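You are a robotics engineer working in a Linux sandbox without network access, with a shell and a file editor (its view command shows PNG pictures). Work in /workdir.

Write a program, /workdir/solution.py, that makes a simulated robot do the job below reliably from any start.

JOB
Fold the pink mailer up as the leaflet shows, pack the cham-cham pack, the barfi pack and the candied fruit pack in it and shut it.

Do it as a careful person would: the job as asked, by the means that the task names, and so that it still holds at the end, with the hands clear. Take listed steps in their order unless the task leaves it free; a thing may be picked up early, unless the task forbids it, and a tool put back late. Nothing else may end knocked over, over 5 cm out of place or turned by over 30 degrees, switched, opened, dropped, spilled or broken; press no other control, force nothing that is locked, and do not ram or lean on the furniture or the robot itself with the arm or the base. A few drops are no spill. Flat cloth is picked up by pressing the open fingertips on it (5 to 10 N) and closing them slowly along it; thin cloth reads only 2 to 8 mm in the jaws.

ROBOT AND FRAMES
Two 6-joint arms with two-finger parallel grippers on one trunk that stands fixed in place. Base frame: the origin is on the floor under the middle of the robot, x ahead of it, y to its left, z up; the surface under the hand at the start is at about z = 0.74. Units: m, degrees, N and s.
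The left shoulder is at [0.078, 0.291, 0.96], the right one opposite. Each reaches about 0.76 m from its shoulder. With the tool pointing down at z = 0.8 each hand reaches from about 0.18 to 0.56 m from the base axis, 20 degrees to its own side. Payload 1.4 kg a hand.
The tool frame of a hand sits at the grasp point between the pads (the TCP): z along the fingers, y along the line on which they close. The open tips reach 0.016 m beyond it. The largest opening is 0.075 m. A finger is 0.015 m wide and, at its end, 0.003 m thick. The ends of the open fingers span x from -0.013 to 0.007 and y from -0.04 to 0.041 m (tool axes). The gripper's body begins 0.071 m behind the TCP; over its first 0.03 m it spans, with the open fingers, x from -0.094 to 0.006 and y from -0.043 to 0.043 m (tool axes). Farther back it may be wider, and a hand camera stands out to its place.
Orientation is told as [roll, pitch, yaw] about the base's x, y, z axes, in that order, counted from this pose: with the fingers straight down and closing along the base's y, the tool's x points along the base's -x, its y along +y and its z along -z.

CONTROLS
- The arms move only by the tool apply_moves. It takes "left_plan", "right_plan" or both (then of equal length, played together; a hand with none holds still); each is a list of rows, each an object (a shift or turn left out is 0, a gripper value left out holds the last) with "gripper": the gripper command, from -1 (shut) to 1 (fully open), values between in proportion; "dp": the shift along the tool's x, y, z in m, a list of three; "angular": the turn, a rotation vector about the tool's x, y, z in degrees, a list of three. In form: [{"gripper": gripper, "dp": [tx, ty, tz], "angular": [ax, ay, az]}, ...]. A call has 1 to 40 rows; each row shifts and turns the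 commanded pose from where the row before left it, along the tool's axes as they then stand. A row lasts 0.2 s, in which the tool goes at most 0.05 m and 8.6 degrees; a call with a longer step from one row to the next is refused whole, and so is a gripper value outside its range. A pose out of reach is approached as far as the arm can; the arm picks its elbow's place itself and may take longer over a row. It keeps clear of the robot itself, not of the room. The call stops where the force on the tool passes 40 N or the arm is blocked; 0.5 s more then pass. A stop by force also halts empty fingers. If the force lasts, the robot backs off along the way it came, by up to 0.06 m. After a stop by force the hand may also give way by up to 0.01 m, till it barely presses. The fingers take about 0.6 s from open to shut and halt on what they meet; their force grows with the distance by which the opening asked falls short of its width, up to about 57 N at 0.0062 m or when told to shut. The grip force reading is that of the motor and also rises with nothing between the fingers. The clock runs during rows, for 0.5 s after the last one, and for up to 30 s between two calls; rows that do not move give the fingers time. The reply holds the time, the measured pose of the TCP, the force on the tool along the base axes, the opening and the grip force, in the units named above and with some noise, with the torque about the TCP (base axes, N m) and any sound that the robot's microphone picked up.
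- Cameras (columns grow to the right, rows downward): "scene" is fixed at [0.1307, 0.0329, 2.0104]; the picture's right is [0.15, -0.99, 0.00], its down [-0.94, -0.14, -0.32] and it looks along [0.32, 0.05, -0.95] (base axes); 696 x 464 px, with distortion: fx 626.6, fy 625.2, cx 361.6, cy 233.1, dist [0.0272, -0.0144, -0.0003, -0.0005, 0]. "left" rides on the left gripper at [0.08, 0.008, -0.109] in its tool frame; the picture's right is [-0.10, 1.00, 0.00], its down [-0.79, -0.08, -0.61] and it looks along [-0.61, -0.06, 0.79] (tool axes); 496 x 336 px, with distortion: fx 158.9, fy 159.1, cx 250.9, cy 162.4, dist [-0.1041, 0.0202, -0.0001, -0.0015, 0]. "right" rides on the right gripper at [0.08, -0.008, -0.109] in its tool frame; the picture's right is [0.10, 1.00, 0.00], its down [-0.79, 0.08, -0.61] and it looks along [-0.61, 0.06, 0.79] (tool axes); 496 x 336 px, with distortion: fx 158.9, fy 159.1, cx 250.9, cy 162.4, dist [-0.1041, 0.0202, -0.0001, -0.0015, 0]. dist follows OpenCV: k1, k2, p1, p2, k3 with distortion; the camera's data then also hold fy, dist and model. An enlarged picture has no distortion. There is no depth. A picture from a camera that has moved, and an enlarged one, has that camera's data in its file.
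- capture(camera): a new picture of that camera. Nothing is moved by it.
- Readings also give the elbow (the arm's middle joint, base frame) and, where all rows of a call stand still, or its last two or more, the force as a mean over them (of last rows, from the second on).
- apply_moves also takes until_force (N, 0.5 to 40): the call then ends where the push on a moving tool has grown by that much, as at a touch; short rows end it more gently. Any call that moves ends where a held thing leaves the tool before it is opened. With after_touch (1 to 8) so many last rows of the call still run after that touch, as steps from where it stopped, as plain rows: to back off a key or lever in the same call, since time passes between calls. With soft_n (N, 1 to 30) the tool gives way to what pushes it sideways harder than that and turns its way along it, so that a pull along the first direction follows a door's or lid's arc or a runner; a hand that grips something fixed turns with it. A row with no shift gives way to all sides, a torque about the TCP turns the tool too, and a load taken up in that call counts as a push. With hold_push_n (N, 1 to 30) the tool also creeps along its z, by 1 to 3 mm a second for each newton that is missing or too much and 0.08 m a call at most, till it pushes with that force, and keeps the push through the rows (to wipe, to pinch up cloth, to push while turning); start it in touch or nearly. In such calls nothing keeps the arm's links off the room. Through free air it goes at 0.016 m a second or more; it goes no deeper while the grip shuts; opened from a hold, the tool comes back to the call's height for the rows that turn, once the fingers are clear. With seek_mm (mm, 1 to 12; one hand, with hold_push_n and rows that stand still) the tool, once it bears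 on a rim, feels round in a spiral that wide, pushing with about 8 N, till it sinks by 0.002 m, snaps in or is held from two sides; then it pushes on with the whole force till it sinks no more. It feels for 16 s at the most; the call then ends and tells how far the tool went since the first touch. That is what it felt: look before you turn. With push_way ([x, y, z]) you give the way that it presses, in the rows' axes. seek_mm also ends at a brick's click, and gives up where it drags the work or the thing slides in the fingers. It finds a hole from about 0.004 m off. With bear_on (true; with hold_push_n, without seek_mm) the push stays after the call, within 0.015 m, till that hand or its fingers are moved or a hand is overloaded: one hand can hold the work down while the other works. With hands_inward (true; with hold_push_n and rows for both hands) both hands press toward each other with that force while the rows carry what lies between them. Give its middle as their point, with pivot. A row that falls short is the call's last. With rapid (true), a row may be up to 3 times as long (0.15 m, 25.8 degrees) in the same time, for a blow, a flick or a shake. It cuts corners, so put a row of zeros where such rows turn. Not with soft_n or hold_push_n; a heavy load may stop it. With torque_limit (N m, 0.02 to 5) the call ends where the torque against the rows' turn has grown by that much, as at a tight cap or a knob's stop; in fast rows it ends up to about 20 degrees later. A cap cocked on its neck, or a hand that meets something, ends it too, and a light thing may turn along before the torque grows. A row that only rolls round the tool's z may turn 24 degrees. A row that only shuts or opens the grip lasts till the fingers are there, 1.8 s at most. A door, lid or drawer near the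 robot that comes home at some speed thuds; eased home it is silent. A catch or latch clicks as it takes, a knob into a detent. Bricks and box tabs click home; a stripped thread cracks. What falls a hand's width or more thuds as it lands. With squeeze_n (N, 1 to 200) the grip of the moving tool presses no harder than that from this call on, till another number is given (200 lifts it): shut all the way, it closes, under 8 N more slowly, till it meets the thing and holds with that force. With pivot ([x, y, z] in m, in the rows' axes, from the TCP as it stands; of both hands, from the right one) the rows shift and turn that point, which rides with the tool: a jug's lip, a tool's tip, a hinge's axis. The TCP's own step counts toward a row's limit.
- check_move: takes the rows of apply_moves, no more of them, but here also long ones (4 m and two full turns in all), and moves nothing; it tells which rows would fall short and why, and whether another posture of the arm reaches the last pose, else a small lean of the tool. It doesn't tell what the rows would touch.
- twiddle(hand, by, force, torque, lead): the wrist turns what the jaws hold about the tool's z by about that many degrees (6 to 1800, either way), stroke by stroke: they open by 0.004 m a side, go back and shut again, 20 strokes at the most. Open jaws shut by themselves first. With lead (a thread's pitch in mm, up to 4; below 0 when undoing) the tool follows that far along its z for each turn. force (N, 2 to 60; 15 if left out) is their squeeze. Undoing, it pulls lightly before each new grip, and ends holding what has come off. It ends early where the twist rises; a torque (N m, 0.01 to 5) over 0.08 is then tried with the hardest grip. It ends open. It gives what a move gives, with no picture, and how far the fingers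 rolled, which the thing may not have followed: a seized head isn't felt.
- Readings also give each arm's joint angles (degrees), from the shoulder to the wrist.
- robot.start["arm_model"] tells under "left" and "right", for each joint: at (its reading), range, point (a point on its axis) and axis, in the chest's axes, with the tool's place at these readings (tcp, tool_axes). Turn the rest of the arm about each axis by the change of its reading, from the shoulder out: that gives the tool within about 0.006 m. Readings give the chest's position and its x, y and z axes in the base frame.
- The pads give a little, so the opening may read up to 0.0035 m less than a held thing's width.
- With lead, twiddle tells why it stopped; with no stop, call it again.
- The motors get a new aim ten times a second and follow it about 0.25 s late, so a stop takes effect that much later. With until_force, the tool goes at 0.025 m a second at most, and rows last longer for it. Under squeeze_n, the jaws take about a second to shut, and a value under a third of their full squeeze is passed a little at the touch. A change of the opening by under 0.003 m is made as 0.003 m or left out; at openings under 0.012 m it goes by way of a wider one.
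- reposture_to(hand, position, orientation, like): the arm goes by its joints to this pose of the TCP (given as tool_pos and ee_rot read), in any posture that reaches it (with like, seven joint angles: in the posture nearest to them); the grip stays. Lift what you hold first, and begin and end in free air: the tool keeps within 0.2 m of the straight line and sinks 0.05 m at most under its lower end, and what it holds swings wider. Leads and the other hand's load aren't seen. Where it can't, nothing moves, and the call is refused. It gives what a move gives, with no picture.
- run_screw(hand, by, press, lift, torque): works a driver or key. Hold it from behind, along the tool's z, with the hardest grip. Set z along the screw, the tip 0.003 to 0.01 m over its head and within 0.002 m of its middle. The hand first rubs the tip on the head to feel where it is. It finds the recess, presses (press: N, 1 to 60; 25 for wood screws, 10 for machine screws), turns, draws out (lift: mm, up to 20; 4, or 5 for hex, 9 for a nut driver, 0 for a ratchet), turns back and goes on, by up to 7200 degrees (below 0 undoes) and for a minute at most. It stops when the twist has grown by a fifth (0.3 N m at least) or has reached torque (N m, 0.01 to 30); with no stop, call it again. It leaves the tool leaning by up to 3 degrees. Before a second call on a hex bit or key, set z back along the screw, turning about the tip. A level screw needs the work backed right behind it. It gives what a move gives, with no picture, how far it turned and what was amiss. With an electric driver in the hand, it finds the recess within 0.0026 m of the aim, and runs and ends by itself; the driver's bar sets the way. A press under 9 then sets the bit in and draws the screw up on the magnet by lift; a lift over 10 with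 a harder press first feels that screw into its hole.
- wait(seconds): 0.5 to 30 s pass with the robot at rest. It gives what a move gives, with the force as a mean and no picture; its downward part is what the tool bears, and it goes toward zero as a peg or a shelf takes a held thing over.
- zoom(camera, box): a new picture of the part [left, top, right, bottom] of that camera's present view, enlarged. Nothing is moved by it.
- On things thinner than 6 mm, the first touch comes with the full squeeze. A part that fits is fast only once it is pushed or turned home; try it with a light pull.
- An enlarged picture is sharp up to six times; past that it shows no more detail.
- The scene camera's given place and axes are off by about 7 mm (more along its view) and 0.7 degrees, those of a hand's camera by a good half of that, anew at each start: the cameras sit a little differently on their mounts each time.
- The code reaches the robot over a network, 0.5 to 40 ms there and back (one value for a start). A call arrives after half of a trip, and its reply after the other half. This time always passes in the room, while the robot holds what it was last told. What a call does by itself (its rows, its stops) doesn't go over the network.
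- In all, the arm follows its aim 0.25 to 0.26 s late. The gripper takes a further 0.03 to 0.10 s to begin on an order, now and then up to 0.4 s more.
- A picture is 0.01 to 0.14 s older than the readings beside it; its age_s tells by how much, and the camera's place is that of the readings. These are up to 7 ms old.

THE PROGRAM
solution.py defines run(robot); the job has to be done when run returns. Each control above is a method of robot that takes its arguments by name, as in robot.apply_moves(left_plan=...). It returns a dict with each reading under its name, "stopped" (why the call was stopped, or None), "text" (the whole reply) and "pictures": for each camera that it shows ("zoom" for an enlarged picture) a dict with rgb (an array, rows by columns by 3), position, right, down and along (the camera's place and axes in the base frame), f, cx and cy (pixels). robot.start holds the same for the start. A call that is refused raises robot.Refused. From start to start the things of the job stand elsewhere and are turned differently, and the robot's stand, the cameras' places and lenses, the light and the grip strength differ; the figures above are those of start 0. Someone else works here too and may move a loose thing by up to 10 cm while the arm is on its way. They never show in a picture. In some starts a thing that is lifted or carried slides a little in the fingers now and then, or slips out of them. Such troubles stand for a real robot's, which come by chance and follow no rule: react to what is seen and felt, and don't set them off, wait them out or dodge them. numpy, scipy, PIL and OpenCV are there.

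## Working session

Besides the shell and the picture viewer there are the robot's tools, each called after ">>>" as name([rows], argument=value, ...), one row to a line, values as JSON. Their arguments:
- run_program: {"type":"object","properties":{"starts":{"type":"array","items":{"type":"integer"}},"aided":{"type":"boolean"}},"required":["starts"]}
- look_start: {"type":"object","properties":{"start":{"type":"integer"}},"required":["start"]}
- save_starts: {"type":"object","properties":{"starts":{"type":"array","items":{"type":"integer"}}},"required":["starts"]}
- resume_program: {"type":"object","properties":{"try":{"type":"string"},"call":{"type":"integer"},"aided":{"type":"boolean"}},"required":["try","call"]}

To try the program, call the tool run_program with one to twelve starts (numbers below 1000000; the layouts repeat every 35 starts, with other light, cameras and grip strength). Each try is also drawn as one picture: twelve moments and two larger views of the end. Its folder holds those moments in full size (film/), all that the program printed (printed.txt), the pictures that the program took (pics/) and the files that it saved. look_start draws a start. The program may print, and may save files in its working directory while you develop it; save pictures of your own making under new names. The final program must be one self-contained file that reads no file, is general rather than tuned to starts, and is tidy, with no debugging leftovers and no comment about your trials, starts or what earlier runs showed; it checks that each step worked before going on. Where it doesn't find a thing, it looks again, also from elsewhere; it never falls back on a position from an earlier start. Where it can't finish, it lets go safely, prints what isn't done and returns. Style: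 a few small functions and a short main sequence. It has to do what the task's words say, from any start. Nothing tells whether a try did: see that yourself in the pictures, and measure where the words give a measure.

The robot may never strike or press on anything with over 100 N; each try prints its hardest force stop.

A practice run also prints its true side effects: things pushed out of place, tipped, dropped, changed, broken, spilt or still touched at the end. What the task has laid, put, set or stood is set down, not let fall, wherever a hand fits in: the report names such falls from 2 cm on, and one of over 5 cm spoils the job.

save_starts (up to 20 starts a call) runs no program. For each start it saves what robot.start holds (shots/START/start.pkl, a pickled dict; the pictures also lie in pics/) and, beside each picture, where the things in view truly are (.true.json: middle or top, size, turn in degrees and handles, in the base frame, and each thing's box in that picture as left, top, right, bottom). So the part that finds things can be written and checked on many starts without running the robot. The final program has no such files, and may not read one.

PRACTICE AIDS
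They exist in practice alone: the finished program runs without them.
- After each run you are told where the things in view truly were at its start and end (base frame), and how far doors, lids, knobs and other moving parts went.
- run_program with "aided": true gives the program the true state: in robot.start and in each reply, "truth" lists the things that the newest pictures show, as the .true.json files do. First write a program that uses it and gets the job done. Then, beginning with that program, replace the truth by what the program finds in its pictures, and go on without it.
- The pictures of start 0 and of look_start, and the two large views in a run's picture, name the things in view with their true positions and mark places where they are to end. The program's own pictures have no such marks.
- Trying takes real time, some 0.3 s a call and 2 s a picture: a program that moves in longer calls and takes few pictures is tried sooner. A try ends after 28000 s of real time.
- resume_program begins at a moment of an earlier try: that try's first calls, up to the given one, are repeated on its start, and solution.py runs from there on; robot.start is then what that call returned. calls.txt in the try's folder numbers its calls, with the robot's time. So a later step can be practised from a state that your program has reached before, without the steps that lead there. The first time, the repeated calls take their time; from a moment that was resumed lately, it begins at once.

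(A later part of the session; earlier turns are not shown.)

```bash
cd /workdir; cat src/f_packs.py; cat tools/off.py; sed -n 1,200p dev/hooks.py | head -150
```

```text
# ---------------------------------------------------------------- handling the packs

def hand_balls(opening):
    """Balls (x, y, z, radius) that cover a hand up to its wrist, in the frame of its fingertips."""
    half = opening / 2
    jaw = [(0, half + 2, -6, 7), (-8, half + 3, -22, 13), (-20, half + 6, -45, 20), (-15, half + 12, -80, 27),
           (-65, half + 12, -80, 30)]
    return np.array(jaw + [(x, -y, z, r) for x, y, z, r in jaw]
                    + [(35, 0, -138, 20), (87, 0, -136, 26), (-44, 0, -135, 35), (-44, 0, -190, 50)])


class Surroundings:
    """What a hand must keep clear of while it handles one pack, as clearances at several heights.

    Other things look larger than they are, so their rims right beside the pack are discounted.
    """

    def __init__(self, work, pack, box):
        packs_ = [other.solids()[0] for other in work.loose if other is not pack]
        panels_ = [(corners[:, 2].max() - TABLE, corners) for corners in box.solids()]
        self.taken = work.others | footprint(packs_) | work.brink
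        self.layers = [(height, clearance(cells)) for height, cells in (
            (25, footprint(packs_)), (30, work.others & ~footprint(pack.solids(), 25)),
            (95, work.others & ~footprint(pack.solids(), 55)),
            (62, footprint([corners for top, corners in panels_ if top > 10])),
            (280, footprint([corners for top, corners in panels_ if top > 70])))]

    def admit(self, hand, tips, opening):
        """Whether there is room for a hand in this pose and for its forearm."""
        balls = hand_balls(opening)
        centres = place(tips, balls[:, :3])
        forearm = centres[-1] + np.outer([70, 140, 210], unit((hand.points[0] - centres[-1]) * [1, 1, 0]) + 0.3 * Z)
        centres, radii = np.vstack([centres, forearm]), np.r_[balls[:, 3], 45, 45, 45]
        return not any(((centres[:, 2] - radii < TABLE + height) & (room[cell_of(centres)] < radii)).any()
                       for height, room in self.layers)


def holding(pack, turn, pitch):
    """Fingertip pose in a pack's frame for a grip with the camera toward its x, turned by an angle."""
    return pose(rotation=rot(turn * Z)) @ aim([0, 0, pack.size[2] - 11], -Z - slope(pitch) * X, X)


def opening_for(pack, turn):
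    return min(75, pack.size[0 if turn % 180 else 1] + 22)


def hands_for(rig, frame):
    """The hand on the side of a place and, near the middle, the other one too."""
    return [hand for hand in rig.hands[::1 if frame[1, 3] > 0 else -1] if hand.side * frame[1, 3] > -90]


def choose_grip(rig, pack, frames, around, any_side=False):
    """A hand, turn and pitch with which a pack can be held in all these frames, or None."""
    turns = (0, 180, 90, 270) if any_side and pack.size[0] < 60 else (0, 180)
    for hand in hands_for(rig, frames[0]):
        for pitch in (12, 22, 32, 40):
            for turn in turns:
                grips = [frame @ holding(pack, turn, pitch) for frame in frames]
                if all(around.admit(hand, grip, opening_for(pack, turn)) for grip in grips) \
                        and hand.reaches(*grips, *(raised(grip, 70) for grip in grips)):
                    return hand, turn, pitch


def pick_up(work, pack, also=None):
    """Look at a pack from close by, grip it and lift it; returns the hand, turn and pitch of the grip.

    With also, the grip is one that serves to put it down in that frame as well.
    """
    rig, around = work.rig, Surroundings(work, pack, work.box)
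    for _ in range(4):
        choice = choose_grip(rig, pack, [pack.frame] + ([] if also is None else [also]), around, also is not None)
        if choice is None:
            raise Failed(f"there is no room to grip the {pack.name}")
        hand, turn, pitch = choice
        grip, opening = pack.frame @ holding(pack, turn, pitch), opening_for(pack, turn)
        work.travel({hand: raised(grip, 70)}, grip={hand: 75})
        before = pack.frame
        work.locate(pack, [rig.view(hand)], 120)
        if np.all(np.less(gap(before, pack.frame), (15, 12))):
            break
    grip = pack.frame @ holding(pack, turn, pitch)
    rig.move({hand: [raised(grip, 40), grip]}, grip={hand: opening}, step=15, rest=1)
    rig.grip({hand: 0}, rest=8, squeeze_n=7)
    rig.move({hand: raised(grip, 20)}, step=10)
    check_held(hand, pack, turn)
    return choice


def check_held(hand, pack, turn):
    if abs(hand.width + 1.5 - pack.size[0 if turn % 180 else 1]) > 5:
        raise Failed(f"the {pack.name} is not in the jaws")


def deliver(work, hand, pack, turn, poses):
    """Take a pack that has just been lifted through poses; if the arm cannot, lower it again where it was."""
    lifted = hand.tips(hand.goal)
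    try:
        work.travel({hand: poses})
    except (Failed, work.rig.robot.Refused):
        work.travel({hand: [over(lifted, hand.tips()[2, 3] - TABLE), raised(lifted, -20)]})
        raise
    check_held(hand, pack, turn)


def set_aside(work, pack, goal):
    """Lift a pack and set it down elsewhere on the table."""
    rig = work.rig
    hand, turn, pitch = pick_up(work, pack, goal)
    start, end = (frame @ holding(pack, turn, pitch) for frame in (pack.frame, goal))
    deliver(work, hand, pack, turn, [raised(start, 40), raised(end, 40)])
    rig.move({hand: end}, step=10, rest=2)
    rig.grip({hand: opening_for(pack, turn)}, squeeze_n=200)
    rig.back_off([hand], up=70)
    pack.frame = goal
    work.find(pack, [rig.view(hand)], 60)


def pull(work, pack, hand, path):
    """Draw a pack that cannot be gripped where it lies nearer, with the fingertips hooked over its far edge."""
    slide(work, {hand: path}, force=2)
    pack.frame = pose(path[-1][:3, 3] - path[0][:3, 3]) @ pack.frame
    work.look()
    work.locate(pack, work.views, 120)


def hooking(hand, pack, way, around):
    """Poses that draw a pack along a way from behind its far edge, or from as near to that as the hand reaches."""
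    far = 1 / np.max(np.abs(unit(way) @ pack.frame[:3, :3]) / np.divide(pack.size, 2))
    for beyond in (14, 8, 2, -10):
        start = place(pack.frame, (pack.size[2] - 11) * Z) - (far + beyond) * unit(way)
        for camera in (-X, hand.side * Y, -hand.side * Y):
            path = leaning_in(hand, [start + share * (way + beyond * unit(way)) for share in (0, 0.5, 1)], camera)
            if path and all(around.admit(hand, tips, 0) and place(tips, [87, 0, -136])[2] > TABLE + 45 for tips in path):
                return path


def plan_pull(work, pack, around):
    """A hand and the poses that draw a pack about toward its shoulder to a spot where it can be gripped, or None."""
    blocked = (around.taken | footprint(work.box.solids())) & ~footprint(pack.solids(), 5)
    for turn in (0, 15, -15, 30, -30, 45, -45, 60, -60):
        for hand in hands_for(work.rig, pack.frame):
            for length in range(60, 180, 20):
                way = length * rot(turn * Z) @ unit((hand.points[0] - pack.frame[:3, 3]) * [1, 1, 0])
                goals = [pose(share * way) @ pack.frame for share in (0.7, 1)]
                if (footprint([np.vstack(pack.solids() + pack.solids(goals[1]))]) & blocked).any():
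                    break
                if all(choose_grip(work.rig, pack, [goal], around, True) for goal in goals):
                    if path := hooking(hand, pack, way, around):
                        return hand, path
                    break


def plan_aside(work, pack, around, suits):
    """A spot near by and in easy reach that suits and to which the pack can be lifted, or None."""
    def effort(spot):
        stretch = min(np.linalg.norm((spot - hand.points[0])[:2]) for hand in work.rig.hands)
        return np.linalg.norm(spot - pack.frame[:3, 3]) + 2 * max(0, stretch - 500)

    taken = (clearance(around.taken) < 15) | footprint(work.box.solids())
    spots = GRID[::3, ::3][clearance(taken)[::3, ::3] > 20]
    for spot in sorted(spots, key=effort)[:900]:
        for turn in (0, 30, -30, 60, -60, 90, -90):
            goal = on_table(*spot[:2], angle_of(pack.frame) + turn)
            if not (footprint(pack.solids(goal)) & taken).any() and suits(goal) \
                    and choose_grip(work.rig, pack, [pack.frame, goal], around, True):
                return goal


def rearrange(work, pack, suits):
    """Bring a pack to a spot that suits."""
    for _ in range(7):
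        if suits(pack.frame, 0):
            return
        around = Surroundings(work, pack, work.box)
        if choose_grip(work.rig, pack, [pack.frame], around, True):
            goal = plan_aside(work, pack, around, lambda goal: suits(goal, 10))
            done = goal is None or work.attempt(set_aside, pack, goal)
        else:
            goal = plan_pull(work, pack, around)
            done = goal is None or work.attempt(pull, pack, *goal)
        if goal is None:
            return
        if not done:
            work.locate(pack, [])


def make_room(work):
    """Move those packs that lie where the mailer is to be folded, or where they could not be gripped later."""
    frames = itinerary(work, work.box.frame) + [work.ear_site, work.tray_site]
    frames = [blend(a, b, share) for a, b in zip(frames, frames[1:]) for share in np.linspace(0, 1, 12)]
    needed = [corners for frame in frames for corners in flat(frame)] + [cuboid(work.tray_site, (480, 70, 0))]
    room = clearance(footprint(needed))
    tray = Box(work.tray_site, TRAY)
    for pack in sorted(work.loose, key=lambda pack: -room[cell_of(pack.frame[:3, 3])]):
        later = Surroundings(work, pack, tray)
        rearrange(work, pack, lambda frame, spare: room[footprint(pack.solids(frame))].min() > 8 + spare
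                  and choose_grip(work.rig, pack, [frame], later))


def put_in(work, pack):
    """Carry a pack to its spot in the mailer and set it down there, leaning away from the upright lid."""
    rig, frame = work.rig, work.box.frame
    hand, turn, pitch = pick_up(work, pack)
    s, tilt = -hand.side, 19
    seat = pose(np.add(pack.spot, [0, 0, pack.size[1] / 2 * np.sin(np.radians(tilt))]), rot(tilt * X))
    down = frame @ seat @ holding(pack, 0 if s > 0 else 180, pitch)
    above = pose(work.box.way([0, -slope(tilt), 1]) * (80 - pack.spot[2])) @ down
    beside = pose(work.box.way([s * 130, -25, 20])) @ above
    deliver(work, hand, pack, turn, [raised(hand.tips(hand.goal), 70), beside, above])
    rig.move({hand: down}, step=10, rest=2)
    rig.grip({hand: pack.size[1] + 7}, squeeze_n=200)
    rig.move({hand: [above, beside]})


def is_packed(work, pack):
    """Whether the last pictures show the pack on its spot or, if it has slipped there, elsewhere in the mailer."""
    floor = footprint([cuboid(work.box.frame, (150, 95, 0))])
    evidence = np.where(floor, mosaic(work.views, pack.shaded, pack.spot[2] + pack.size[2]), -1)
    elsewhere = raised(search(evidence, pack.solids, range(0, 180, 30))[0], pack.spot[2])
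    fits = (fit_pack(work.views, pack, frame, pack.shaded) for frame in (work.box.frame @ pose(pack.spot), elsewhere))
    return any(agreed > 0.2 and floor[cell_of(found[:3, 3])] for found, agreed in fits)


def pack_all(work):
    """Put the packs in, in the order named."""
    def in_reach(frame, spare=0):
        return choose_grip(work.rig, pack, [frame], Surroundings(work, pack, work.box))

    for pack in list(work.loose):
        for again in range(4):
            if again or not in_reach(pack.frame):
                work.locate(pack, [])
                rearrange(work, pack, in_reach)
            work.perform({}, put_in, pack)
            if is_packed(work, pack):
                break
        else:
            raise Failed(f"the {pack.name} could not be put in")
        work.loose.remove(pack)
# offline: exec sources, load a checkpoint without robot
NOLOG=1
import glob
exec(''.join(open(f).read() for f in sorted(glob.glob('/workdir/src/*.py')))+open('/workdir/dev/hooks.py').read())

class Dummy:
    start={}; Refused=Exception
def offline(path): return load(Dummy(),path)
def _seg(a,b,n): return np.linspace(a,b,n)
def hand_points(w):
    P=[];tag=[]
    def add(p,t): p=np.reshape(p,(-1,3)); P.append(p); tag.extend([t]*len(p))
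    for s in(1,-1):
        for z in np.arange(0,-69,-4.):
            rear=np.interp(-z,[0,50,61,68],[-5.5,-52,-70,-95]); th=np.interp(-z,[0,25,68],[2.5,6.5,24])
            for x in np.linspace(6.3,rear,int((6.3-rear)/8)+2):
                f=1 if x>-15 else 0.5
                add([[x,s*w/2,z],[x,s*(w/2+th*f),z]],'tip' if z>-13 else 'finger')
    g=lambda xs,ys,zs: np.stack(np.meshgrid(xs,ys,zs),-1)
    add(g(_seg(-96,6.5,9),_seg(-w/2-36,w/2+36,8),[-68,-78]),'carriage')
    add(g(_seg(-96,6.5,9),_seg(-42,42,7),[-78,-102]),'body')
    for z in range(-110,-200,-15): add([[-44+29*np.cos(a),29*np.sin(a),z] for a in np.arange(0,6.28,.6)],'motor')
    add(g(_seg(-15,80,9),[0],[-138]),'stick'); add(g([72,102],[-20,20],[-122,-150]),'camera')
    return np.vstack(P),np.array(tag)
def arm_points(h,q,w):
    P,t=hand_points(w); P=place(h.tips(q),P)
    _,pts,ax=h.chain(q+h.offsets); pts=place(h.base,pts); S=[];sph=np.array([[1,0,0],[-1,0,0],[0,1,0],[0,-1,0],[0,0,1],[0,0,-1]])
    for c,r in [(pts[4]+ax[4]*d,32) for d in(-60,-30,0,25)]+[(pts[3],38)]+[(p,32) for p in _seg(pts[3],pts[2],7)]: S.append(c+r*sph)
    S=np.vstack(S); return np.vstack([P,S]),np.r_[t,['wrist']*len(S)]
def panel_gap(box,name,P):
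    l=place(inverse(box.panel(name)),P); o=PANELS[name][3]; a,b=o,np.roll(o,-1,0); d=b-a
    t=np.clip(((l[:,None,:2]-a)*d).sum(-1)/(d*d).sum(-1),0,1); e=np.linalg.norm(l[:,None,:2]-a-t[...,None]*d,axis=-1).min(1)*~inside(o,l)
    return np.hypot(e,np.maximum(abs(l[:,2]-1.5)-1.5,0))
from scipy.spatial import cKDTree
def check(tag,box,items,skip=(),near=8):
    """items: {hand:(pose,w)}"""
    out=f'{tag}:'; A={}
    for h,(T,w) in items.items():
        h.range[2,0]=18
        q,m=h.joints_for(T,h.goal)
        if m>1: q,m=min((h.joints_for(T,s) for s in(h.zero,np.array([0,30,100,0,90,0.]))),key=lambda r:r[1])
        if m<1: h.goal=q
        P,t=A[h]=arm_points(h,q,w); out+=f' {h.name[0]}{q.round().astype(int).tolist()}'+(f' MISS{m:.0f}' if m>1 else '')
        body=t!='tip'; z=P[body,2]-TABLE; i=z.argmin()
        if t[body][i]!='finger' and z[i]<40: out+=f' table:{t[body][i]}{z[i]:.0f}'
        mid=(abs(P[:,1])<260)&(P[:,2]<1000)
        if P[mid,0].min()<190: out+=f' trunk x{P[mid,0].min():.0f}'
        for n in PANELS:
            if n in skip: continue
            d=panel_gap(box,n,P[body]); i=d.argmin()
            if d[i]<near: out+=f' {n}:{t[body][i]}{d[i]:.0f}'
    if len(A)==2:
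        (P,t),(Q,u)=A.values(); d,j=cKDTree(Q).query(P); i=d.argmin(); out+=f' hands {t[i]}/{u[j[i]]} {d[i]:.0f}'
    print(out.replace("'",''))


# ---- dev hooks
import pickle, json, time, os, builtins, traceback, sys
np.set_printoptions(precision=1, suppress=True, linewidth=200)
_log = open('log.txt', 'w') if 'NOLOG' not in globals() else None
def log(*a, **k):
    builtins.print(*[round(float(x), 2) if isinstance(x, (float, np.floating)) else x for x in a], **k, file=_log, flush=True)
SHORT = {'front wall': 'F', 'back wall': 'B', 'lid': 'L', 'tuck flap': 'T'}
NAMES = {'front wall': 'front', 'back wall': 'back', 'lid': 'lid', 'tuck flap': 'flap'}
for _s, _k in (('left', -1), ('right', 1)):
    for _n, _m, _c in (('front ear', 'front ear', 'fe'), ('back ear', 'back ear', 'be'), ('lid wing', 'wing', 'w'), ('outer wall', 'outer', 'o'), ('wall top', 'top', 't'), ('inner wall', 'inner', 'i')):
        NAMES[f'{_s} {_n}'] = (_m, _k); SHORT[f'{_s} {_n}'] = _s[0] + _c
KEY = {NAMES[n]: SHORT[n] for n in NAMES}
class G: work = None; spy = None; shift = np.eye(4); looks = 0; first = {}
class Spy:
    """counts calls, keeps truth"""
    def __init__(s, robot, n=0):
        s._r = robot; s.start = robot.start; s.Refused = robot.Refused; s.n = n; s.truth = {}; s.fresh = {}; s.clock = 0; s.force = {}; s.note(robot.start); G.spy = s
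    def note(s, r):
        if r.get('truth'): s.fresh = {t['name'].replace('pink mailer ', ''): t for t in r['truth']}; s.truth.update(s.fresh)
        s.clock = r.get('clock', s.clock)
        for h in ('left', 'right'): s.force[h] = np.array(r.get(h + '_ft_force', s.force.get(h, np.zeros(3))))
        if r.get('stopped'): log('  STOP', s.n, r['stopped'][:90], '|', tr() if s.truth else '')
        for line in r.get('text', '').split('\n'):
            if any(w in line.lower() for w in ('sound', 'click', 'thud', 'short', 'heard')): log('  TEXT', s.n, line[:260])
    def __getattr__(s, name):
        if name.startswith('_'): raise AttributeError(name)
        def f(**k):
            try: r = getattr(s._r, name)(**k)
            except s.Refused as e:
                log('  REFUSED', s.n, str(e)[:300]); raise
            s.n += 1; s.note(r); return r
        return f
def true_frame(t): return on_table(t['centre'][0]*1000, t['centre'][1]*1000, t['yaw'])
def tbox(t=None, f=None):
    t, f = t or G.spy.truth, f or t or G.spy.fresh
    if 'pink mailer' not in t: return None
    m = t['pink mailer']; yaw = [m['yaw']]
    for n, off in (('back wall', 0), ('front wall', 180), ('right outer wall', -90), ('left outer wall', 90)):
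        if n in f and 'pink mailer' in f: yaw.append(m['yaw'] + wrap(np.degrees(np.arctan2(f[n]['axis'][1], f[n]['axis'][0])) - off - m['yaw']))
    return Box(G.shift @ on_table(m['centre'][0]*1000, m['centre'][1]*1000, np.mean(yaw)), {NAMES[n]: v['now'] for n, v in t.items() if n in NAMES})
def diff(a, b, m=360): e = inverse(b) @ a; return np.r_[e[:2, 3], (angle_of(e) + m/2) % m - m/2]
def xy(f): return f'[{f[0,3]:.0f} {f[1,3]:.0f} y{angle_of(f):.0f}]'
def angs(b): return ' '.join(f'{KEY[n]}{a:.0f}' for n, a in b.angles.items() if n in KEY and abs(a) > 0.6)
def tr():
    b = tbox()
    if b is None: return ''
    m = G.spy.truth['pink mailer']
    return f"{xy(b.frame)}{'' if m['tilt'] == 0 else ' t%d' % m['tilt']} " + angs(b)
def tpacks():
    b = tbox(); out = ''
    for n, t in G.spy.truth.items():
        if 'pack' in n:
            p = place(G.shift, np.array(t['centre']) * 1000); l = place(inverse(b.frame), p)
            out += f" {n[:4]}" + (f"in{l.round()}y{wrap(t['yaw'] - angle_of(b.frame)):.0f}" if abs(l[0]) < 90 and abs(l[1]) < 60 else f"{p.round()}y{t['yaw']:.0f}") + (f"t{t['tilt']}" if t['tilt'] else '')
    return out
def caller():
    f = sys._getframe(2)
    while f.f_code.co_name in ('travel', 'grip', 'back_off', 'both', '<genexpr>', '<dictcomp>', '_move'): f = f.f_back
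    return f'{f.f_code.co_name}:{f.f_lineno}'
_move0 = Rig.move
def _move(rig, plans, *a, **k):
    try: return _move0(rig, plans, *a, **k)
    finally:
        if G.work is not None:
            out = f'#{G.spy.n} t{G.spy.clock:.0f} {caller()} '; box = (tbox() or G.work.box).frame
            for h in plans:
                p = h.tips()[:3, 3]; e = p - h.tips(h.goal)[:3, 3]
                out += f'{h.name[0]}{place(inverse(box), p).round().astype(int).tolist()} e{(e @ box[:3, :3]).round().astype(int).tolist()} r{gap(h.tips(), h.tips(h.goal))[1]:.0f} w{h.width:.1f} '.replace(',', '')
            log(out + '| ' + tr())
Rig.move = _move
def pack_view(v):
    return v.lens, cv2.imencode('.jpg', v.rgb, [1, 96, cv2.IMWRITE_JPEG_SAMPLING_FACTOR, cv2.IMWRITE_JPEG_SAMPLING_FACTOR_444])[1], v.hand.name, v.q, v.frame, v.hand.gain
def unpack_view(lens, jpg, name, q, frame, gain):
    import types
    v = View(dict(lens, rgb=cv2.imdecode(jpg, 1)), types.SimpleNamespace(name=name, q=q, tips=lambda q: frame, mount=np.eye(4), gain=gain)); v.name = name; return v
_view0 = View.__init__
def _view(v, picture, *a):
    _view0(v, picture, *a); v.rgb = np.ascontiguousarray(np.asarray(picture['rgb'])[..., :3]).astype(np.uint8)
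View.__init__ = _view
def dump(kind, views, **more):
    if _log is None: return
    pickle.dump(dict(views=[pack_view(v) for v in views], truth=G.spy.truth, fresh=G.spy.fresh, shift=G.shift, **more), open(f'{kind}_{G.spy.n:03d}.pkl', 'wb'))
def undump(path):
    d = pickle.load(open(path, 'rb')); d['views'] = [unpack_view(*v) for v in d['views'] if v[2] != 'scene']; return d
_fit0 = fit_box
def fit_box(views, box, names=(), *a, **k):
    t0 = time.process_time(); found, agreed = _fit0(views, box, names, *a, **k)
    if _log:
        b = tbox(); dump('look', views, frame=box.frame, angles=box.angles, names=names)
        log(f'LOOK #{G.spy.n} agreed {agreed:.2f} {xy(found.frame)} moved', diff(found.frame, box.frame), *(['err', diff(found.frame, b.frame)] if b else []),
            *[f'{KEY[n]}{found.angles[n]:.0f}' + (f'/{b.angles[n]:.0f}' if b else '') for n in names], f'cpu{time.process_time() - t0:.1f}', tpacks() if b else '')
    return found, agreed
_fitp0 = fit_pack
def fit_pack(views, pack, frame, *a, **k):
    found, agreed = _fitp0(views, pack, frame, *a, **k)
    if _log:
        t = G.spy.truth.get(pack.name)
        if len(views) < 10: dump('pack', views, frame=frame, name=pack.name)
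        log(f'PACK #{G.spy.n} {pack.name[:5]} agreed {agreed:.2f} {xy(found)}', *(['err', diff(found, G.shift @ true_frame(t), 90)] if t else []))
    return found, agreed
_attempt0 = Work.attempt
def _attempt(work, action, *a, **k):
    def logged(*a):
        try: return action(*a)
        except Exception as e: log('FAILED', action.__name__, type(e).__name__, str(e)[:200]); raise
    if action.__name__ != 'travel': log('TRY', action.__name__, *[x.name if hasattr(x, 'name') else xy(x) if getattr(x, 'shape', 0) == (4, 4) else x for x in a[:2]])
    return _attempt0(work, logged, *a, **k)
Work.attempt = _attempt
_cal0 = calibrate
def calibrate(rig):
    blank, views = _cal0(rig)
    if _log:
        if 'pink mailer' in G.spy.truth: G.shift = np.eye(4); G.shift = blank @ inverse(tbox().frame)
        log('CAL', xy(blank), 'shift', diff(G.shift @ on_table(400, 0, 0), on_table(400, 0, 0)), 't', G.spy.clock, [h.offsets for h in rig.hands])
    return blank, views
def save(work, tag):
    rig = work.rig
    d = {k: v for k, v in work.__dict__.items() if k not in ('rig', 'box', 'loose', 'views', 'packed')}
    pk = lambda ps: [{k: v for k, v in p.__dict__.items() if k not in ('colour', 'shaded')} for p in ps]
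    pickle.dump(dict(n=G.spy.n, truth=G.spy.truth, shift=G.shift, hands=[h.__dict__ for h in rig.hands], rig={k: v for k, v in rig.__dict__.items() if k not in ('left', 'right', 'hands', 'robot')},
                     work=d, box=(work.box.frame, work.box.angles), loose=pk(work.loose), views=[pack_view(v) for v in work.views]), open(f'ck_{tag}.pkl', 'wb'))
    log('CHECKPOINT', tag, 'call', G.spy.n, 't', G.spy.clock, f'cpu{time.process_time():.0f}')
def load_rig(robot, d):
    rig = Rig.__new__(Rig); rig.__dict__.update(d['rig']); rig.hands = (Hand.__new__(Hand), Hand.__new__(Hand))
    for h, v in zip(rig.hands, d['hands']): h.__dict__.update(v); h.gain = v.get('gain', d['rig'].get('gains', {}).get(h.name, 1))
    rig.left, rig.right = rig.hands; rig.robot = Spy(robot, d['n']); rig.robot.truth = dict(d['truth'], **rig.robot.truth); G.shift = d['shift']
    return rig
def load(robot, path):
    d = pickle.load(open('/workdir/runs/' + path, 'rb'))
    work = Work.__new__(Work); work.__dict__.update(d['work']); work.rig = load_rig(robot, d); work.box = Box(*d['box']); work.views = [unpack_view(*v) for v in d['views'] if v[2] != 'scene']
    work.loose = []
    if 'edge' in d['work']: work.brink = GRID[..., 0] <= work.edge + 10
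    for p in packs():
        for v in d['loose']:
            if v['name'] == p.name: p.frame = v['frame']; work.loose.append(p)
    G.work = work
    return work
def sites(work): return f'edge {GRID[0,work.brink[0],0].max()-10} front {xy(work.front_site)} ear {xy(work.ear_site)} tray {xy(work.tray_site)} turn {work.turning_centre[:2].round()}'
def rebase(work, n):
    G.spy.n = n
    for h in work.rig.hands:
        h.read(work.rig.robot.start); h.goal, h.command, h.doubt, h.opening = h.q.copy(), h.reading, 1.0, h.width; h.lead, h.load = np.zeros((2, 6))
RESUME, UNTIL = None, None
def run(robot):
    t0 = time.time(); names = [s.__name__ for s in STEPS]; steps = list(STEPS); rig = None
    try:
        if RESUME:
            work = load(robot, f'{RESUME[0]}/ck_{RESUME[1]}.pkl'); steps = steps[names.index(RESUME[1]):]; rig = work.rig
```

```bash
cd /workdir; grep -n "" runs/092_start76/log.txt | sed -n '/CHECKPOINT pack_all/,$p' | cut -c1-220 | head -90; grep -n "def fit_pack" -A28 src/c_sight.py; grep -n "^def mosaic" -A14 src/c_sight.py; grep -n "^GRID" -A3 src/*.py
```

```text
263:CHECKPOINT pack_all call 267 t 585.6 cpu27
264:TRY put_in cham-cham pack
265:#268 t589 pick_up:1099 r[243 -107 87] e[0 1 4] r1 w75.0 | [402 26 y-90] F89 B89 rfe89 rbe89 rw1 ro90 rt92 ri87 lfe89 lbe89 lo90 lt93 li86
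266:PACK #269 cham- agreed 0.95 [294 -215 y106] err [-3.4 -2.2  0.3]
267:PACK #269 cham- agreed 0.95 [293 -213 y106] err [-1.6 -1.6  0.3]
268:#270 t591 pick_up:1105 r[240 -106 13] e[0 1 0] r0 w67.0 | [402 26 y-90] F89 B89 rfe89 rbe89 rw1 ro90 rt92 ri87 lfe89 lbe89 lo90 lt93 li86
269:#271 t595 pick_up:1106 r[240 -108 12] e[0 0 -1] r0 w44.5 | [402 26 y-90] F89 B89 rfe89 rbe89 rw1 ro90 rt92 ri87 lfe89 lbe89 lo90 lt93 li86
270:#272 t596 pick_up:1107 r[239 -106 34] e[-1 2 1] r0 w44.5 | [402 26 y-90] F89 B89 rfe89 rbe89 rw1 ro90 rt92 ri87 lfe89 lbe89 lo90 lt93 li86
271:#273 t603 deliver:1121 r[7 -18 95] e[-1 -2 -4] r1 w44.5 | [402 26 y-90] F89 B89 rfe89 rbe89 rw1 ro90 rt92 ri87 lfe89 lbe89 lo90 lt93 li86
272:#274 t606 put_in:1233 r[7 10 22] e[-1 -2 -1] r1 w44.5 | [401 26 y-90] F89 B89 rfe89 rbe89 rw1 ro90 rt92 ri87 lfe89 lbe89 lo90 lt93 li86
273:#275 t607 put_in:1234 r[6 14 23] e[-2 1 0] r1 w51.4 | [400 26 y-90] F89 B89 rfe89 rbe89 rw1 ro90 rt92 ri87 lfe89 lbe89 lo90 lt93 li86
274:#276 t610 put_in:1235 r[137 -36 122] e[-1 2 3] r1 w51.4 | [400 26 y-90] F89 B89 rfe89 rbe89 rw1 ro90 rt92 ri87 lfe89 lbe89 lo90 lt93 li86
275:#277 t614 logged:1913 l[-217 -31 192] e[-1 2 2] r0 w0.0 r[215 -27 188] e[1 2 -2] r0 w0.0 | [400 26 y-90] F89 B89 rfe89 rbe89 rw1 ro90 rt92 ri87 lfe89 lbe89 lo90 lt93 li86
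276:LOOK #279 agreed 0.79 [404 26 y-90] moved [ 1.  -0.2 -0.5] err [-0.1  3.7  0.1] cpu0.3  chamin[ 6. 11. 15.]y-2 barf[402. 337. 750.]y-157 cand[ 559. -247.  750.]y19
277:#280 t618 logged:1913 l[-172 37 289] e[-1 0 -1] r0 w0.0 r[169 39 291] e[0 -1 1] r0 w0.0 | [400 26 y-90] F89 B89 rfe89 rbe89 rw1 ro90 rt92 ri87 lfe89 lbe89 lo90 lt93 li86
278:LOOK #282 agreed 0.74 [405 26 y-90] moved [1.2 1.  0. ] err [0.2 5.  0.6] cpu0.5  chamin[ 6. 11. 15.]y-2 barf[402. 337. 750.]y-157 cand[ 559. -247.  750.]y19
279:PACK #282 cham- agreed 0.67 [417 19 y-91] err [1.2 5.2 0.5]
280:TRY put_in barfi pack
281:#283 t623 pick_up:1099 l[-315 -3 78] e[-1 0 -1] r0 w74.5 | [400 26 y-90] F89 B89 rfe89 rbe89 rw1 ro90 rt92 ri87 lfe89 lbe89 lo90 lt93 li86
282:PACK #284 barfi agreed 0.75 [402 342 y24] err [-2.  -4.8  0.3]
283:PACK #284 barfi agreed 0.84 [400 342 y25] err [ 0.  -5.   1.3]
284:#285 t625 pick_up:1105 l[-316 -4 9] e[-1 -1 0] r0 w62.6 | [400 26 y-90] F89 B89 rfe89 rbe89 rw1 ro90 rt92 ri87 lfe89 lbe89 lo90 lt93 li86
285:#286 t629 pick_up:1106 l[-317 -5 8] e[-2 -2 -1] r1 w39.5 | [400 26 y-90] F89 B89 rfe89 rbe89 rw1 ro90 rt92 ri87 lfe89 lbe89 lo90 lt93 li86
286:#287 t630 pick_up:1107 l[-317 -6 27] e[-2 -3 -2] r1 w39.5 | [400 26 y-90] F89 B89 rfe89 rbe89 rw1 ro90 rt92 ri87 lfe89 lbe89 lo90 lt93 li86
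287:#288 t636 deliver:1121 l[-29 -8 93] e[0 -3 -2] r1 w39.5 | [400 26 y-90] F89 B89 rfe89 rbe89 rw1 ro90 rt92 ri87 lfe89 lbe89 lo90 lt93 li86
288:#289 t639 put_in:1233 l[-32 9 40] e[-3 -4 -2] r1 w39.7 | [400 26 y-90] F89 B89 rfe89 rbe89 rw1 ro90 rt92 ri87 lfe89 lbe89 lo90 lt93 li86
289:#290 t641 put_in:1234 l[-31 10 40] e[-2 -4 -2] r1 w46.6 | [400 26 y-90] F89 B89 rfe89 rbe89 rw1 ro90 rt92 ri87 lfe89 lbe89 lo90 lt93 li86
290:#291 t643 put_in:1235 l[-158 -30 119] e[0 0 4] r1 w46.6 | [400 26 y-90] F89 B89 rfe89 rbe89 rw1 ro90 rt92 ri87 lfe89 lbe89 lo90 lt93 li86
291:#292 t647 logged:1913 l[-215 -32 189] e[0 0 -1] r0 w0.0 r[215 -27 192] e[0 1 2] r0 w0.0 | [400 26 y-90] F89 B89 rfe89 rbe89 rw1 ro90 rt92 ri87 lfe89 lbe89 lo90 lt93 li86
292:LOOK #294 agreed 0.73 [403 27 y-90] moved [-1. -2.  0.] err [-0.8  3.   0.6] cpu0.2  chamin[ 6. 11. 15.]y-2 barfin[-31.   9.  37.]y-180 cand[ 559. -247.  750.]y19
293:#295 t651 logged:1913 l[-171 40 291] e[-1 1 1] r0 w0.0 r[170 40 288] e[0 -1 -2] r0 w0.0 | [400 26 y-90] F89 B89 rfe89 rbe89 rw1 ro90 rt92 ri87 lfe89 lbe89 lo90 lt93 li86
294:LOOK #297 agreed 0.67 [405 27 y-90] moved [-0.8  0.  -0.2] err [-0.6  5.   0.3] cpu0.5  chamin[ 6. 11. 15.]y-2 barfin[-31.   9.  37.]y-180 cand[ 559. -247.  750.]y19
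295:PACK #297 barfi agreed 0.71 [415 60 y-91] err [ 3.1 -5.2 -1.3]
296:TRY put_in candied fruit pack
297:#298 t660 pick_up:1099 r[274 167 81] e[0 2 2] r1 w75.0 | [400 26 y-90] F89 B89 rfe89 rbe89 rw1 ro90 rt92 ri87 lfe89 lbe89 lo90 lt93 li86
298:PACK #299 candi agreed 0.91 [563 -249 y110] err [ 3.8 -3.7  0.8]
299:PACK #299 candi agreed 0.90 [563 -249 y110] err [ 3.8 -3.5  0.3]
300:#300 t662 pick_up:1105 r[275 166 8] e[1 1 -1] r0 w75.0 | [400 26 y-90] F89 B89 rfe89 rbe89 rw1 ro90 rt92 ri87 lfe89 lbe89 lo90 lt93 li86
301:#301 t668 pick_up:1106 r[275 164 3] e[1 -1 -6] r1 w0.0 | [400 26 y-90] F89 B89 rfe89 rbe89 rw1 ro90 rt92 ri87 lfe89 lbe89 lo90 lt93 li86
302:#302 t669 pick_up:1107 r[275 166 27] e[1 1 -2] r0 w0.0 | [400 26 y-90] F89 B89 rfe89 rbe89 rw1 ro90 rt92 ri87 lfe89 lbe89 lo90 lt93 li86
303:FAILED put_in Failed the candied fruit pack is not in the jaws
304:#303 t670 release:963 l[-171 41 296] e[0 0 2] r0 w19.9 | [400 26 y-90] F89 B89 rfe89 rbe89 rw1 ro90 rt92 ri87 lfe89 lbe89 lo90 lt93 li86
305:#304 t672 release:964 l[-191 28 327] e[-1 1 1] r0 w19.9 | [400 26 y-90] F89 B89 rfe89 rbe89 rw1 ro90 rt92 ri87 lfe89 lbe89 lo90 lt93 li86
306:#305 t673 release:965 l[-191 28 327] e[-1 1 1] r0 w19.9 | [400 26 y-90] F89 B89 rfe89 rbe89 rw1 ro90 rt92 ri87 lfe89 lbe89 lo90 lt93 li86
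307:#306 t674 release:963 r[276 167 25] e[1 1 -2] r0 w19.9 | [400 26 y-90] F89 B89 rfe89 rbe89 rw1 ro90 rt92 ri87 lfe89 lbe89 lo90 lt93 li86
308:#307 t676 release:964 r[267 165 127] e[0 2 0] r1 w19.9 | [400 26 y-90] F89 B89 rfe89 rbe89 rw1 ro90 rt92 ri87 lfe89 lbe89 lo90 lt93 li86
309:#308 t677 release:965 r[267 165 127] e[0 2 0] r1 w19.9 | [400 26 y-90] F89 B89 rfe89 rbe89 rw1 ro90 rt92 ri87 lfe89 lbe89 lo90 lt93 li86
310:#309 t684 logged:1913 l[-214 -31 190] e[1 1 0] r0 w0.0 r[214 -26 193] e[-1 3 3] r1 w0.0 | [400 26 y-90] F89 B89 rfe89 rbe89 rw1 ro90 rt92 ri87 lfe89 lbe89 lo90 lt93 li86
311:LOOK #311 agreed 0.74 [401 27 y-90] moved [-0.8 -4.   0. ] err [-1.3  1.   0.3] cpu0.2  chamin[ 6. 11. 15.]y-2 barfin[-31.   9.  37.]y-180 cand[ 573. -171.  750.]y20
312:#312 t688 logged:1913 l[-172 39 292] e[-1 0 2] r0 w0.0 r[169 41 289] e[0 0 -1] r0 w0.0 | [400 26 y-90] F89 B89 rfe89 rbe89 rw1 ro90 rt92 ri87 lfe89 lbe89 lo90 lt93 li86
313:LOOK #314 agreed 0.68 [404 27 y-90] moved [-0.2 -1.2  0.2] err [-0.8  3.7  0.6] cpu0.4  chamin[ 6. 11. 15.]y-2 barfin[-31.   9.  37.]y-180 cand[ 573. -171.  750.]y20
314:PACK #314 candi agreed -0.89 [429 -8 y179] err [-76.6 202.9 -21.5]
315:PACK #314 candi agreed 0.00 [-25 -578 y60] err [-702.6 -170.2   39.3]
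316:#315 t693 locate:940 l[-224 -72 201] e[-1 0 1] r0 w0.0 r[276 -68 199] e[0 1 -1] r0 w0.0 | [400 26 y-90] F89 B89 rfe89 rbe89 rw1 ro90 rt92 ri87 lfe89 lbe89 lo90 lt93 li86
317:PACK #317 candi agreed 0.47 [851 -329 y4] err [ 204.5 -246.4  -16.7]
318:PACK #317 candi agreed 0.00 [767 -315 y48] err [ 130.9 -203.5   27.3]
319:PACK #317 candi agreed 0.71 [845 -197 y23] err [ 245.6 -120.6    2.3]
320:PACK #317 candi agreed 0.00 [863 -391 y45] err [ 193.9 -308.5   24.3]
321:TRY put_in candied fruit pack
322:FAILED put_in Failed there is no room to grip the candied fruit pack
323:#318 t695 release:963 l[-226 -72 202] e[-1 0 1] r0 w19.9 | [400 26 y-90] F89 B89 rfe89 rbe89 rw1 ro90 rt92 ri87 lfe89 lbe89 lo90 lt93 li86
324:#319 t696 release:964 l[-226 -73 240] e[-1 -1 -1] r0 w19.9 | [400 26 y-90] F89 B89 rfe89 rbe89 rw1 ro90 rt92 ri87 lfe89 lbe89 lo90 lt93 li86
325:#320 t697 release:965 l[-226 -72 240] e[-1 0 -2] r0 w19.9 | [400 26 y-90] F89 B89 rfe89 rbe89 rw1 ro90 rt92 ri87 lfe89 lbe89 lo90 lt93 li86
326:#321 t698 release:963 r[276 -67 198] e[0 1 -1] r0 w19.9 | [400 26 y-90] F89 B89 rfe89 rbe89 rw1 ro90 rt92 ri87 lfe89 lbe89 lo90 lt93 li86
327:#322 t700 release:964 r[277 -66 236] e[0 2 -3] r0 w19.9 | [400 26 y-90] F89 B89 rfe89 rbe89 rw1 ro90 rt92 ri87 lfe89 lbe89 lo90 lt93 li86
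328:#323 t700 release:965 r[277 -65 236] e[0 2 -3] r0 w19.9 | [400 26 y-90] F89 B89 rfe89 rbe89 rw1 ro90 rt92 ri87 lfe89 lbe89 lo90 lt93 li86
329:#324 t702 logged:1913 l[-215 -33 192] e[0 0 2] r0 w0.0 r[215 -29 191] e[0 1 1] r0 w0.0 | [400 26 y-90] F89 B89 rfe89 rbe89 rw1 ro90 rt92 ri87 lfe89 lbe89 lo90 lt93 li86
330:LOOK #326 agreed 0.74 [401 26 y-90] moved [ 0.8 -2.8  0.1] err [-0.   1.   0.7] cpu0.3  chamin[ 6. 11. 15.]y-2 barfin[-31.   9.  37.]y-180 cand[ 573. -171.  750.]y20
331:#327 t706 logged:1913 l[-172 36 292] e[-1 -1 2] r0 w0.0 r[168 39 293] e[-1 -1 3] r0 w0.0 | [400 26 y-90] F89 B89 rfe89 rbe89 rw1 ro90 rt92 ri87 lfe89 lbe89 lo90 lt93 li86
332:LOOK #329 agreed 0.68 [404 26 y-90] moved [ 0.5  0.  -0.5] err [-0.3  3.7  0.1] cpu0.5  chamin[ 6. 11. 15.]y-2 barfin[-31.   9.  37.]y-180 cand[ 573. -171.  750.]y20
333:PACK #329 candi agreed -0.89 [427 -8 y4] err [-78.9 204.1 -17. ]
334:PACK #329 candi agreed 0.00 [-25 -578 y60] err [-702.6 -170.2   39.3]
335:#330 t711 locate:940 l[-222 -69 199] e[1 3 -1] r0 w0.0 r[276 -66 198] e[0 2 -2] r0 w0.0 | [400 26 y-90] F89 B89 rfe89 rbe89 rw1 ro90 rt92 ri87 lfe89 lbe89 lo90 lt93 li86
336:PACK #332 candi agreed 0.44 [851 -346 y7] err [ 198.6 -262.1  -13.7]
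337:PACK #332 candi agreed 0.00 [775 -320 y48] err [ 136.7 -211.    27.3]
338:PACK #332 candi agreed 0.67 [849 -203 y23] err [ 247.2 -127.6    2.3]
339:PACK #332 candi agreed 0.00 [863 -396 y48] err [ 192.2 -313.1   27.3]
340:TRY put_in candied fruit pack
341:FAILED put_in Failed there is no room to grip the candied fruit pack
342:#333 t713 release:963 l[-222 -69 197] e[1 1 -2] r0 w19.9 | [400 26 y-90] F89 B89 rfe89 rbe89 rw1 ro90 rt92 ri87 lfe89 lbe89 lo90 lt93 li86
343:#334 t714 release:964 l[-222 -69 236] e[0 0 -3] r0 w19.9 | [400 26 y-90] F89 B89 rfe89 rbe89 rw1 ro90 rt92 ri87 lfe89 lbe89 lo90 lt93 li86
344:#335 t715 release:965 l[-222 -69 236] e[0 0 -3] r0 w19.9 | [400 26 y-90] F89 B89 rfe89 rbe89 rw1 ro90 rt92 ri87 lfe89 lbe89 lo90 lt93 li86
345:#336 t716 release:963 r[276 -67 195] e[-1 0 -3] r1 w19.9 | [400 26 y-90] F89 B89 rfe89 rbe89 rw1 ro90 rt92 ri87 lfe89 lbe89 lo90 lt93 li86
346:#337 t718 release:964 r[276 -65 236] e[-1 1 -2] r0 w19.9 | [400 26 y-90] F89 B89 rfe89 rbe89 rw1 ro90 rt92 ri87 lfe89 lbe89 lo90 lt93 li86
347:#338 t718 release:965 r[276 -65 236] e[0 1 -2] r0 w19.9 | [400 26 y-90] F89 B89 rfe89 rbe89 rw1 ro90 rt92 ri87 lfe89 lbe89 lo90 lt93 li86
348:#339 t720 logged:1913 l[-213 -33 191] e[2 0 1] r0 w0.0 r[214 -30 188] e[-1 0 -2] r0 w0.0 | [400 26 y-90] F89 B89 rfe89 rbe89 rw1 ro90 rt92 ri87 lfe89 lbe89 lo90 lt93 li86
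349:LOOK #341 agreed 0.75 [401 26 y-90] moved [ 0.  -3.   0.5] err [-0.3  0.7  0.6] cpu0.2  chamin[ 6. 11. 15.]y-2 barfin[-31.   9.  37.]y-180 cand[ 573. -171.  750.]y20
350:#342 t724 logged:1913 l[-172 37 289] e[-1 0 -1] r0 w0.0 r[169 38 288] e[0 -2 -2] r1 w0.0 | [400 26 y-90] F89 B89 rfe89 rbe89 rw1 ro90 rt92 ri87 lfe89 lbe89 lo90 lt93 li86
351:LOOK #344 agreed 0.68 [405 26 y-90] moved [0.  0.5 0.1] err [-0.3  4.2  0.2] cpu0.4  chamin[ 6. 11. 15.]y-2 barfin[-31.   9.  37.]y-180 cand[ 573. -171.  750.]y20
352:PACK #344 candi agreed -0.89 [427 -10 y2] err [-79.5 202.3 -18.9]
125:def fit_pack(views, pack, frame, colour, cover=()):
126-    """The pose of a pack fitted to its outline in the pictures, and their agreement; the solids in cover may hide it."""
127-    def score(values):
128-        return sum(window.score(pack.solids(shifted(frame, values))) for window in windows)
129-
130-    windows = [Window(view, frame[:3, 3], 100, colour, 200) for view in views]
131-    for window in windows:
132-        plain = cv2.morphologyEx(window.evidence, cv2.MORPH_CLOSE, cv2.getStructuringElement(cv2.MORPH_ELLIPSE, (19, 19)))
133-        window.evidence = np.where(plain > 0, plain, window.evidence * (1 - window.outline(cover)))
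134-    found = shifted(frame, max((climb(score, turn * Z, np.diag([8, 8, 16]), 6) for turn in (0, 45, 90, -45)), key=score))
135-    halo = cuboid(found, np.add(pack.size, [70, 70, 0]))
136-    return found, agreement(windows, pack.solids(found)) - max(0, agreement(windows, [halo]) + 0.1)
137-
138-
139-def bare(colours):
140-    """1 for the colours of the table tops, with or without the window's glare, else 0."""
141-    hue, saturation, value = hsv(colours)
142-    wood = (abs(hue - 42) < 22) & (saturation > 0.09) & (saturation < 0.4) & (value > 0.42)
143-    green = (abs(hue - 122) < 28) & (abs(saturation - 0.34) < 0.1) & (value > 0.17)
144-    glare = (value > np.where((abs(hue - 215) < 35) & (saturation > 0.05), 0.45, 0.7)) & (saturation < 0.35)
145-    return (wood | green | glare & (pinkness(colours) < 0.06)) * in_sight(colours)
146-
147-
148-def things(views, odd):
149-    """Those patches of odd-looking cells that are too large or too dark to be a sheen on the table."""
150-    count, labels = cv2.connectedComponents(cv2.morphologyEx(np.uint8(odd), cv2.MORPH_OPEN, np.ones((5, 5))))
151-    brightness = mosaic(views, lambda colours: hsv(colours)[2] * in_sight(colours), 0)
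152-    return np.isin(labels, [i for i in range(1, count) if (labels == i).sum() > 450 or brightness[labels == i].mean() < 0.45])
32:def mosaic(views, evidence, height):
33-    """What the pictures tell on average about each cell of a level plane."""
34-    colours = [view.colours(GRID + height * Z) for view in views]
35-    return sum(map(evidence, colours)) / (sum(map(in_sight, colours)) + 0.3)
36-
37-
38-def search(evidence, solids, angles):
39-    """The pose on the table in which a thing covers the evidence best, and how well; solids gives its shape."""
40-    best, half = (None, -np.inf), int(np.linalg.norm(np.vstack(solids(np.eye(4))), axis=1).max() / CELL) + 4
41-    for angle in angles:
42-        shape = footprint(solids(pose(GRID[half, half], rot(angle * Z))))[:2 * half + 1, :2 * half + 1]
43-        template = (1.4 * shape - 0.4 * (clearance(shape) <= 15)) / shape.sum()
44-        score = cv2.filter2D(np.float32(evidence), -1, np.float32(template), borderType=cv2.BORDER_CONSTANT)
45-        cell = np.unravel_index(score.argmax(), score.shape)
46-        best = max(best, (on_table(*GRID[cell][:2], angle), score[cell]), key=itemgetter(1))
src/c_sight.py:6:GRID = np.dstack(np.meshgrid(np.arange(100, 900, CELL), np.arange(-650, 650, CELL), [TABLE]))
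src/c_sight.py-7-
src/c_sight.py-8-
src/c_sight.py-9-def filled(shape, point_sets):
```

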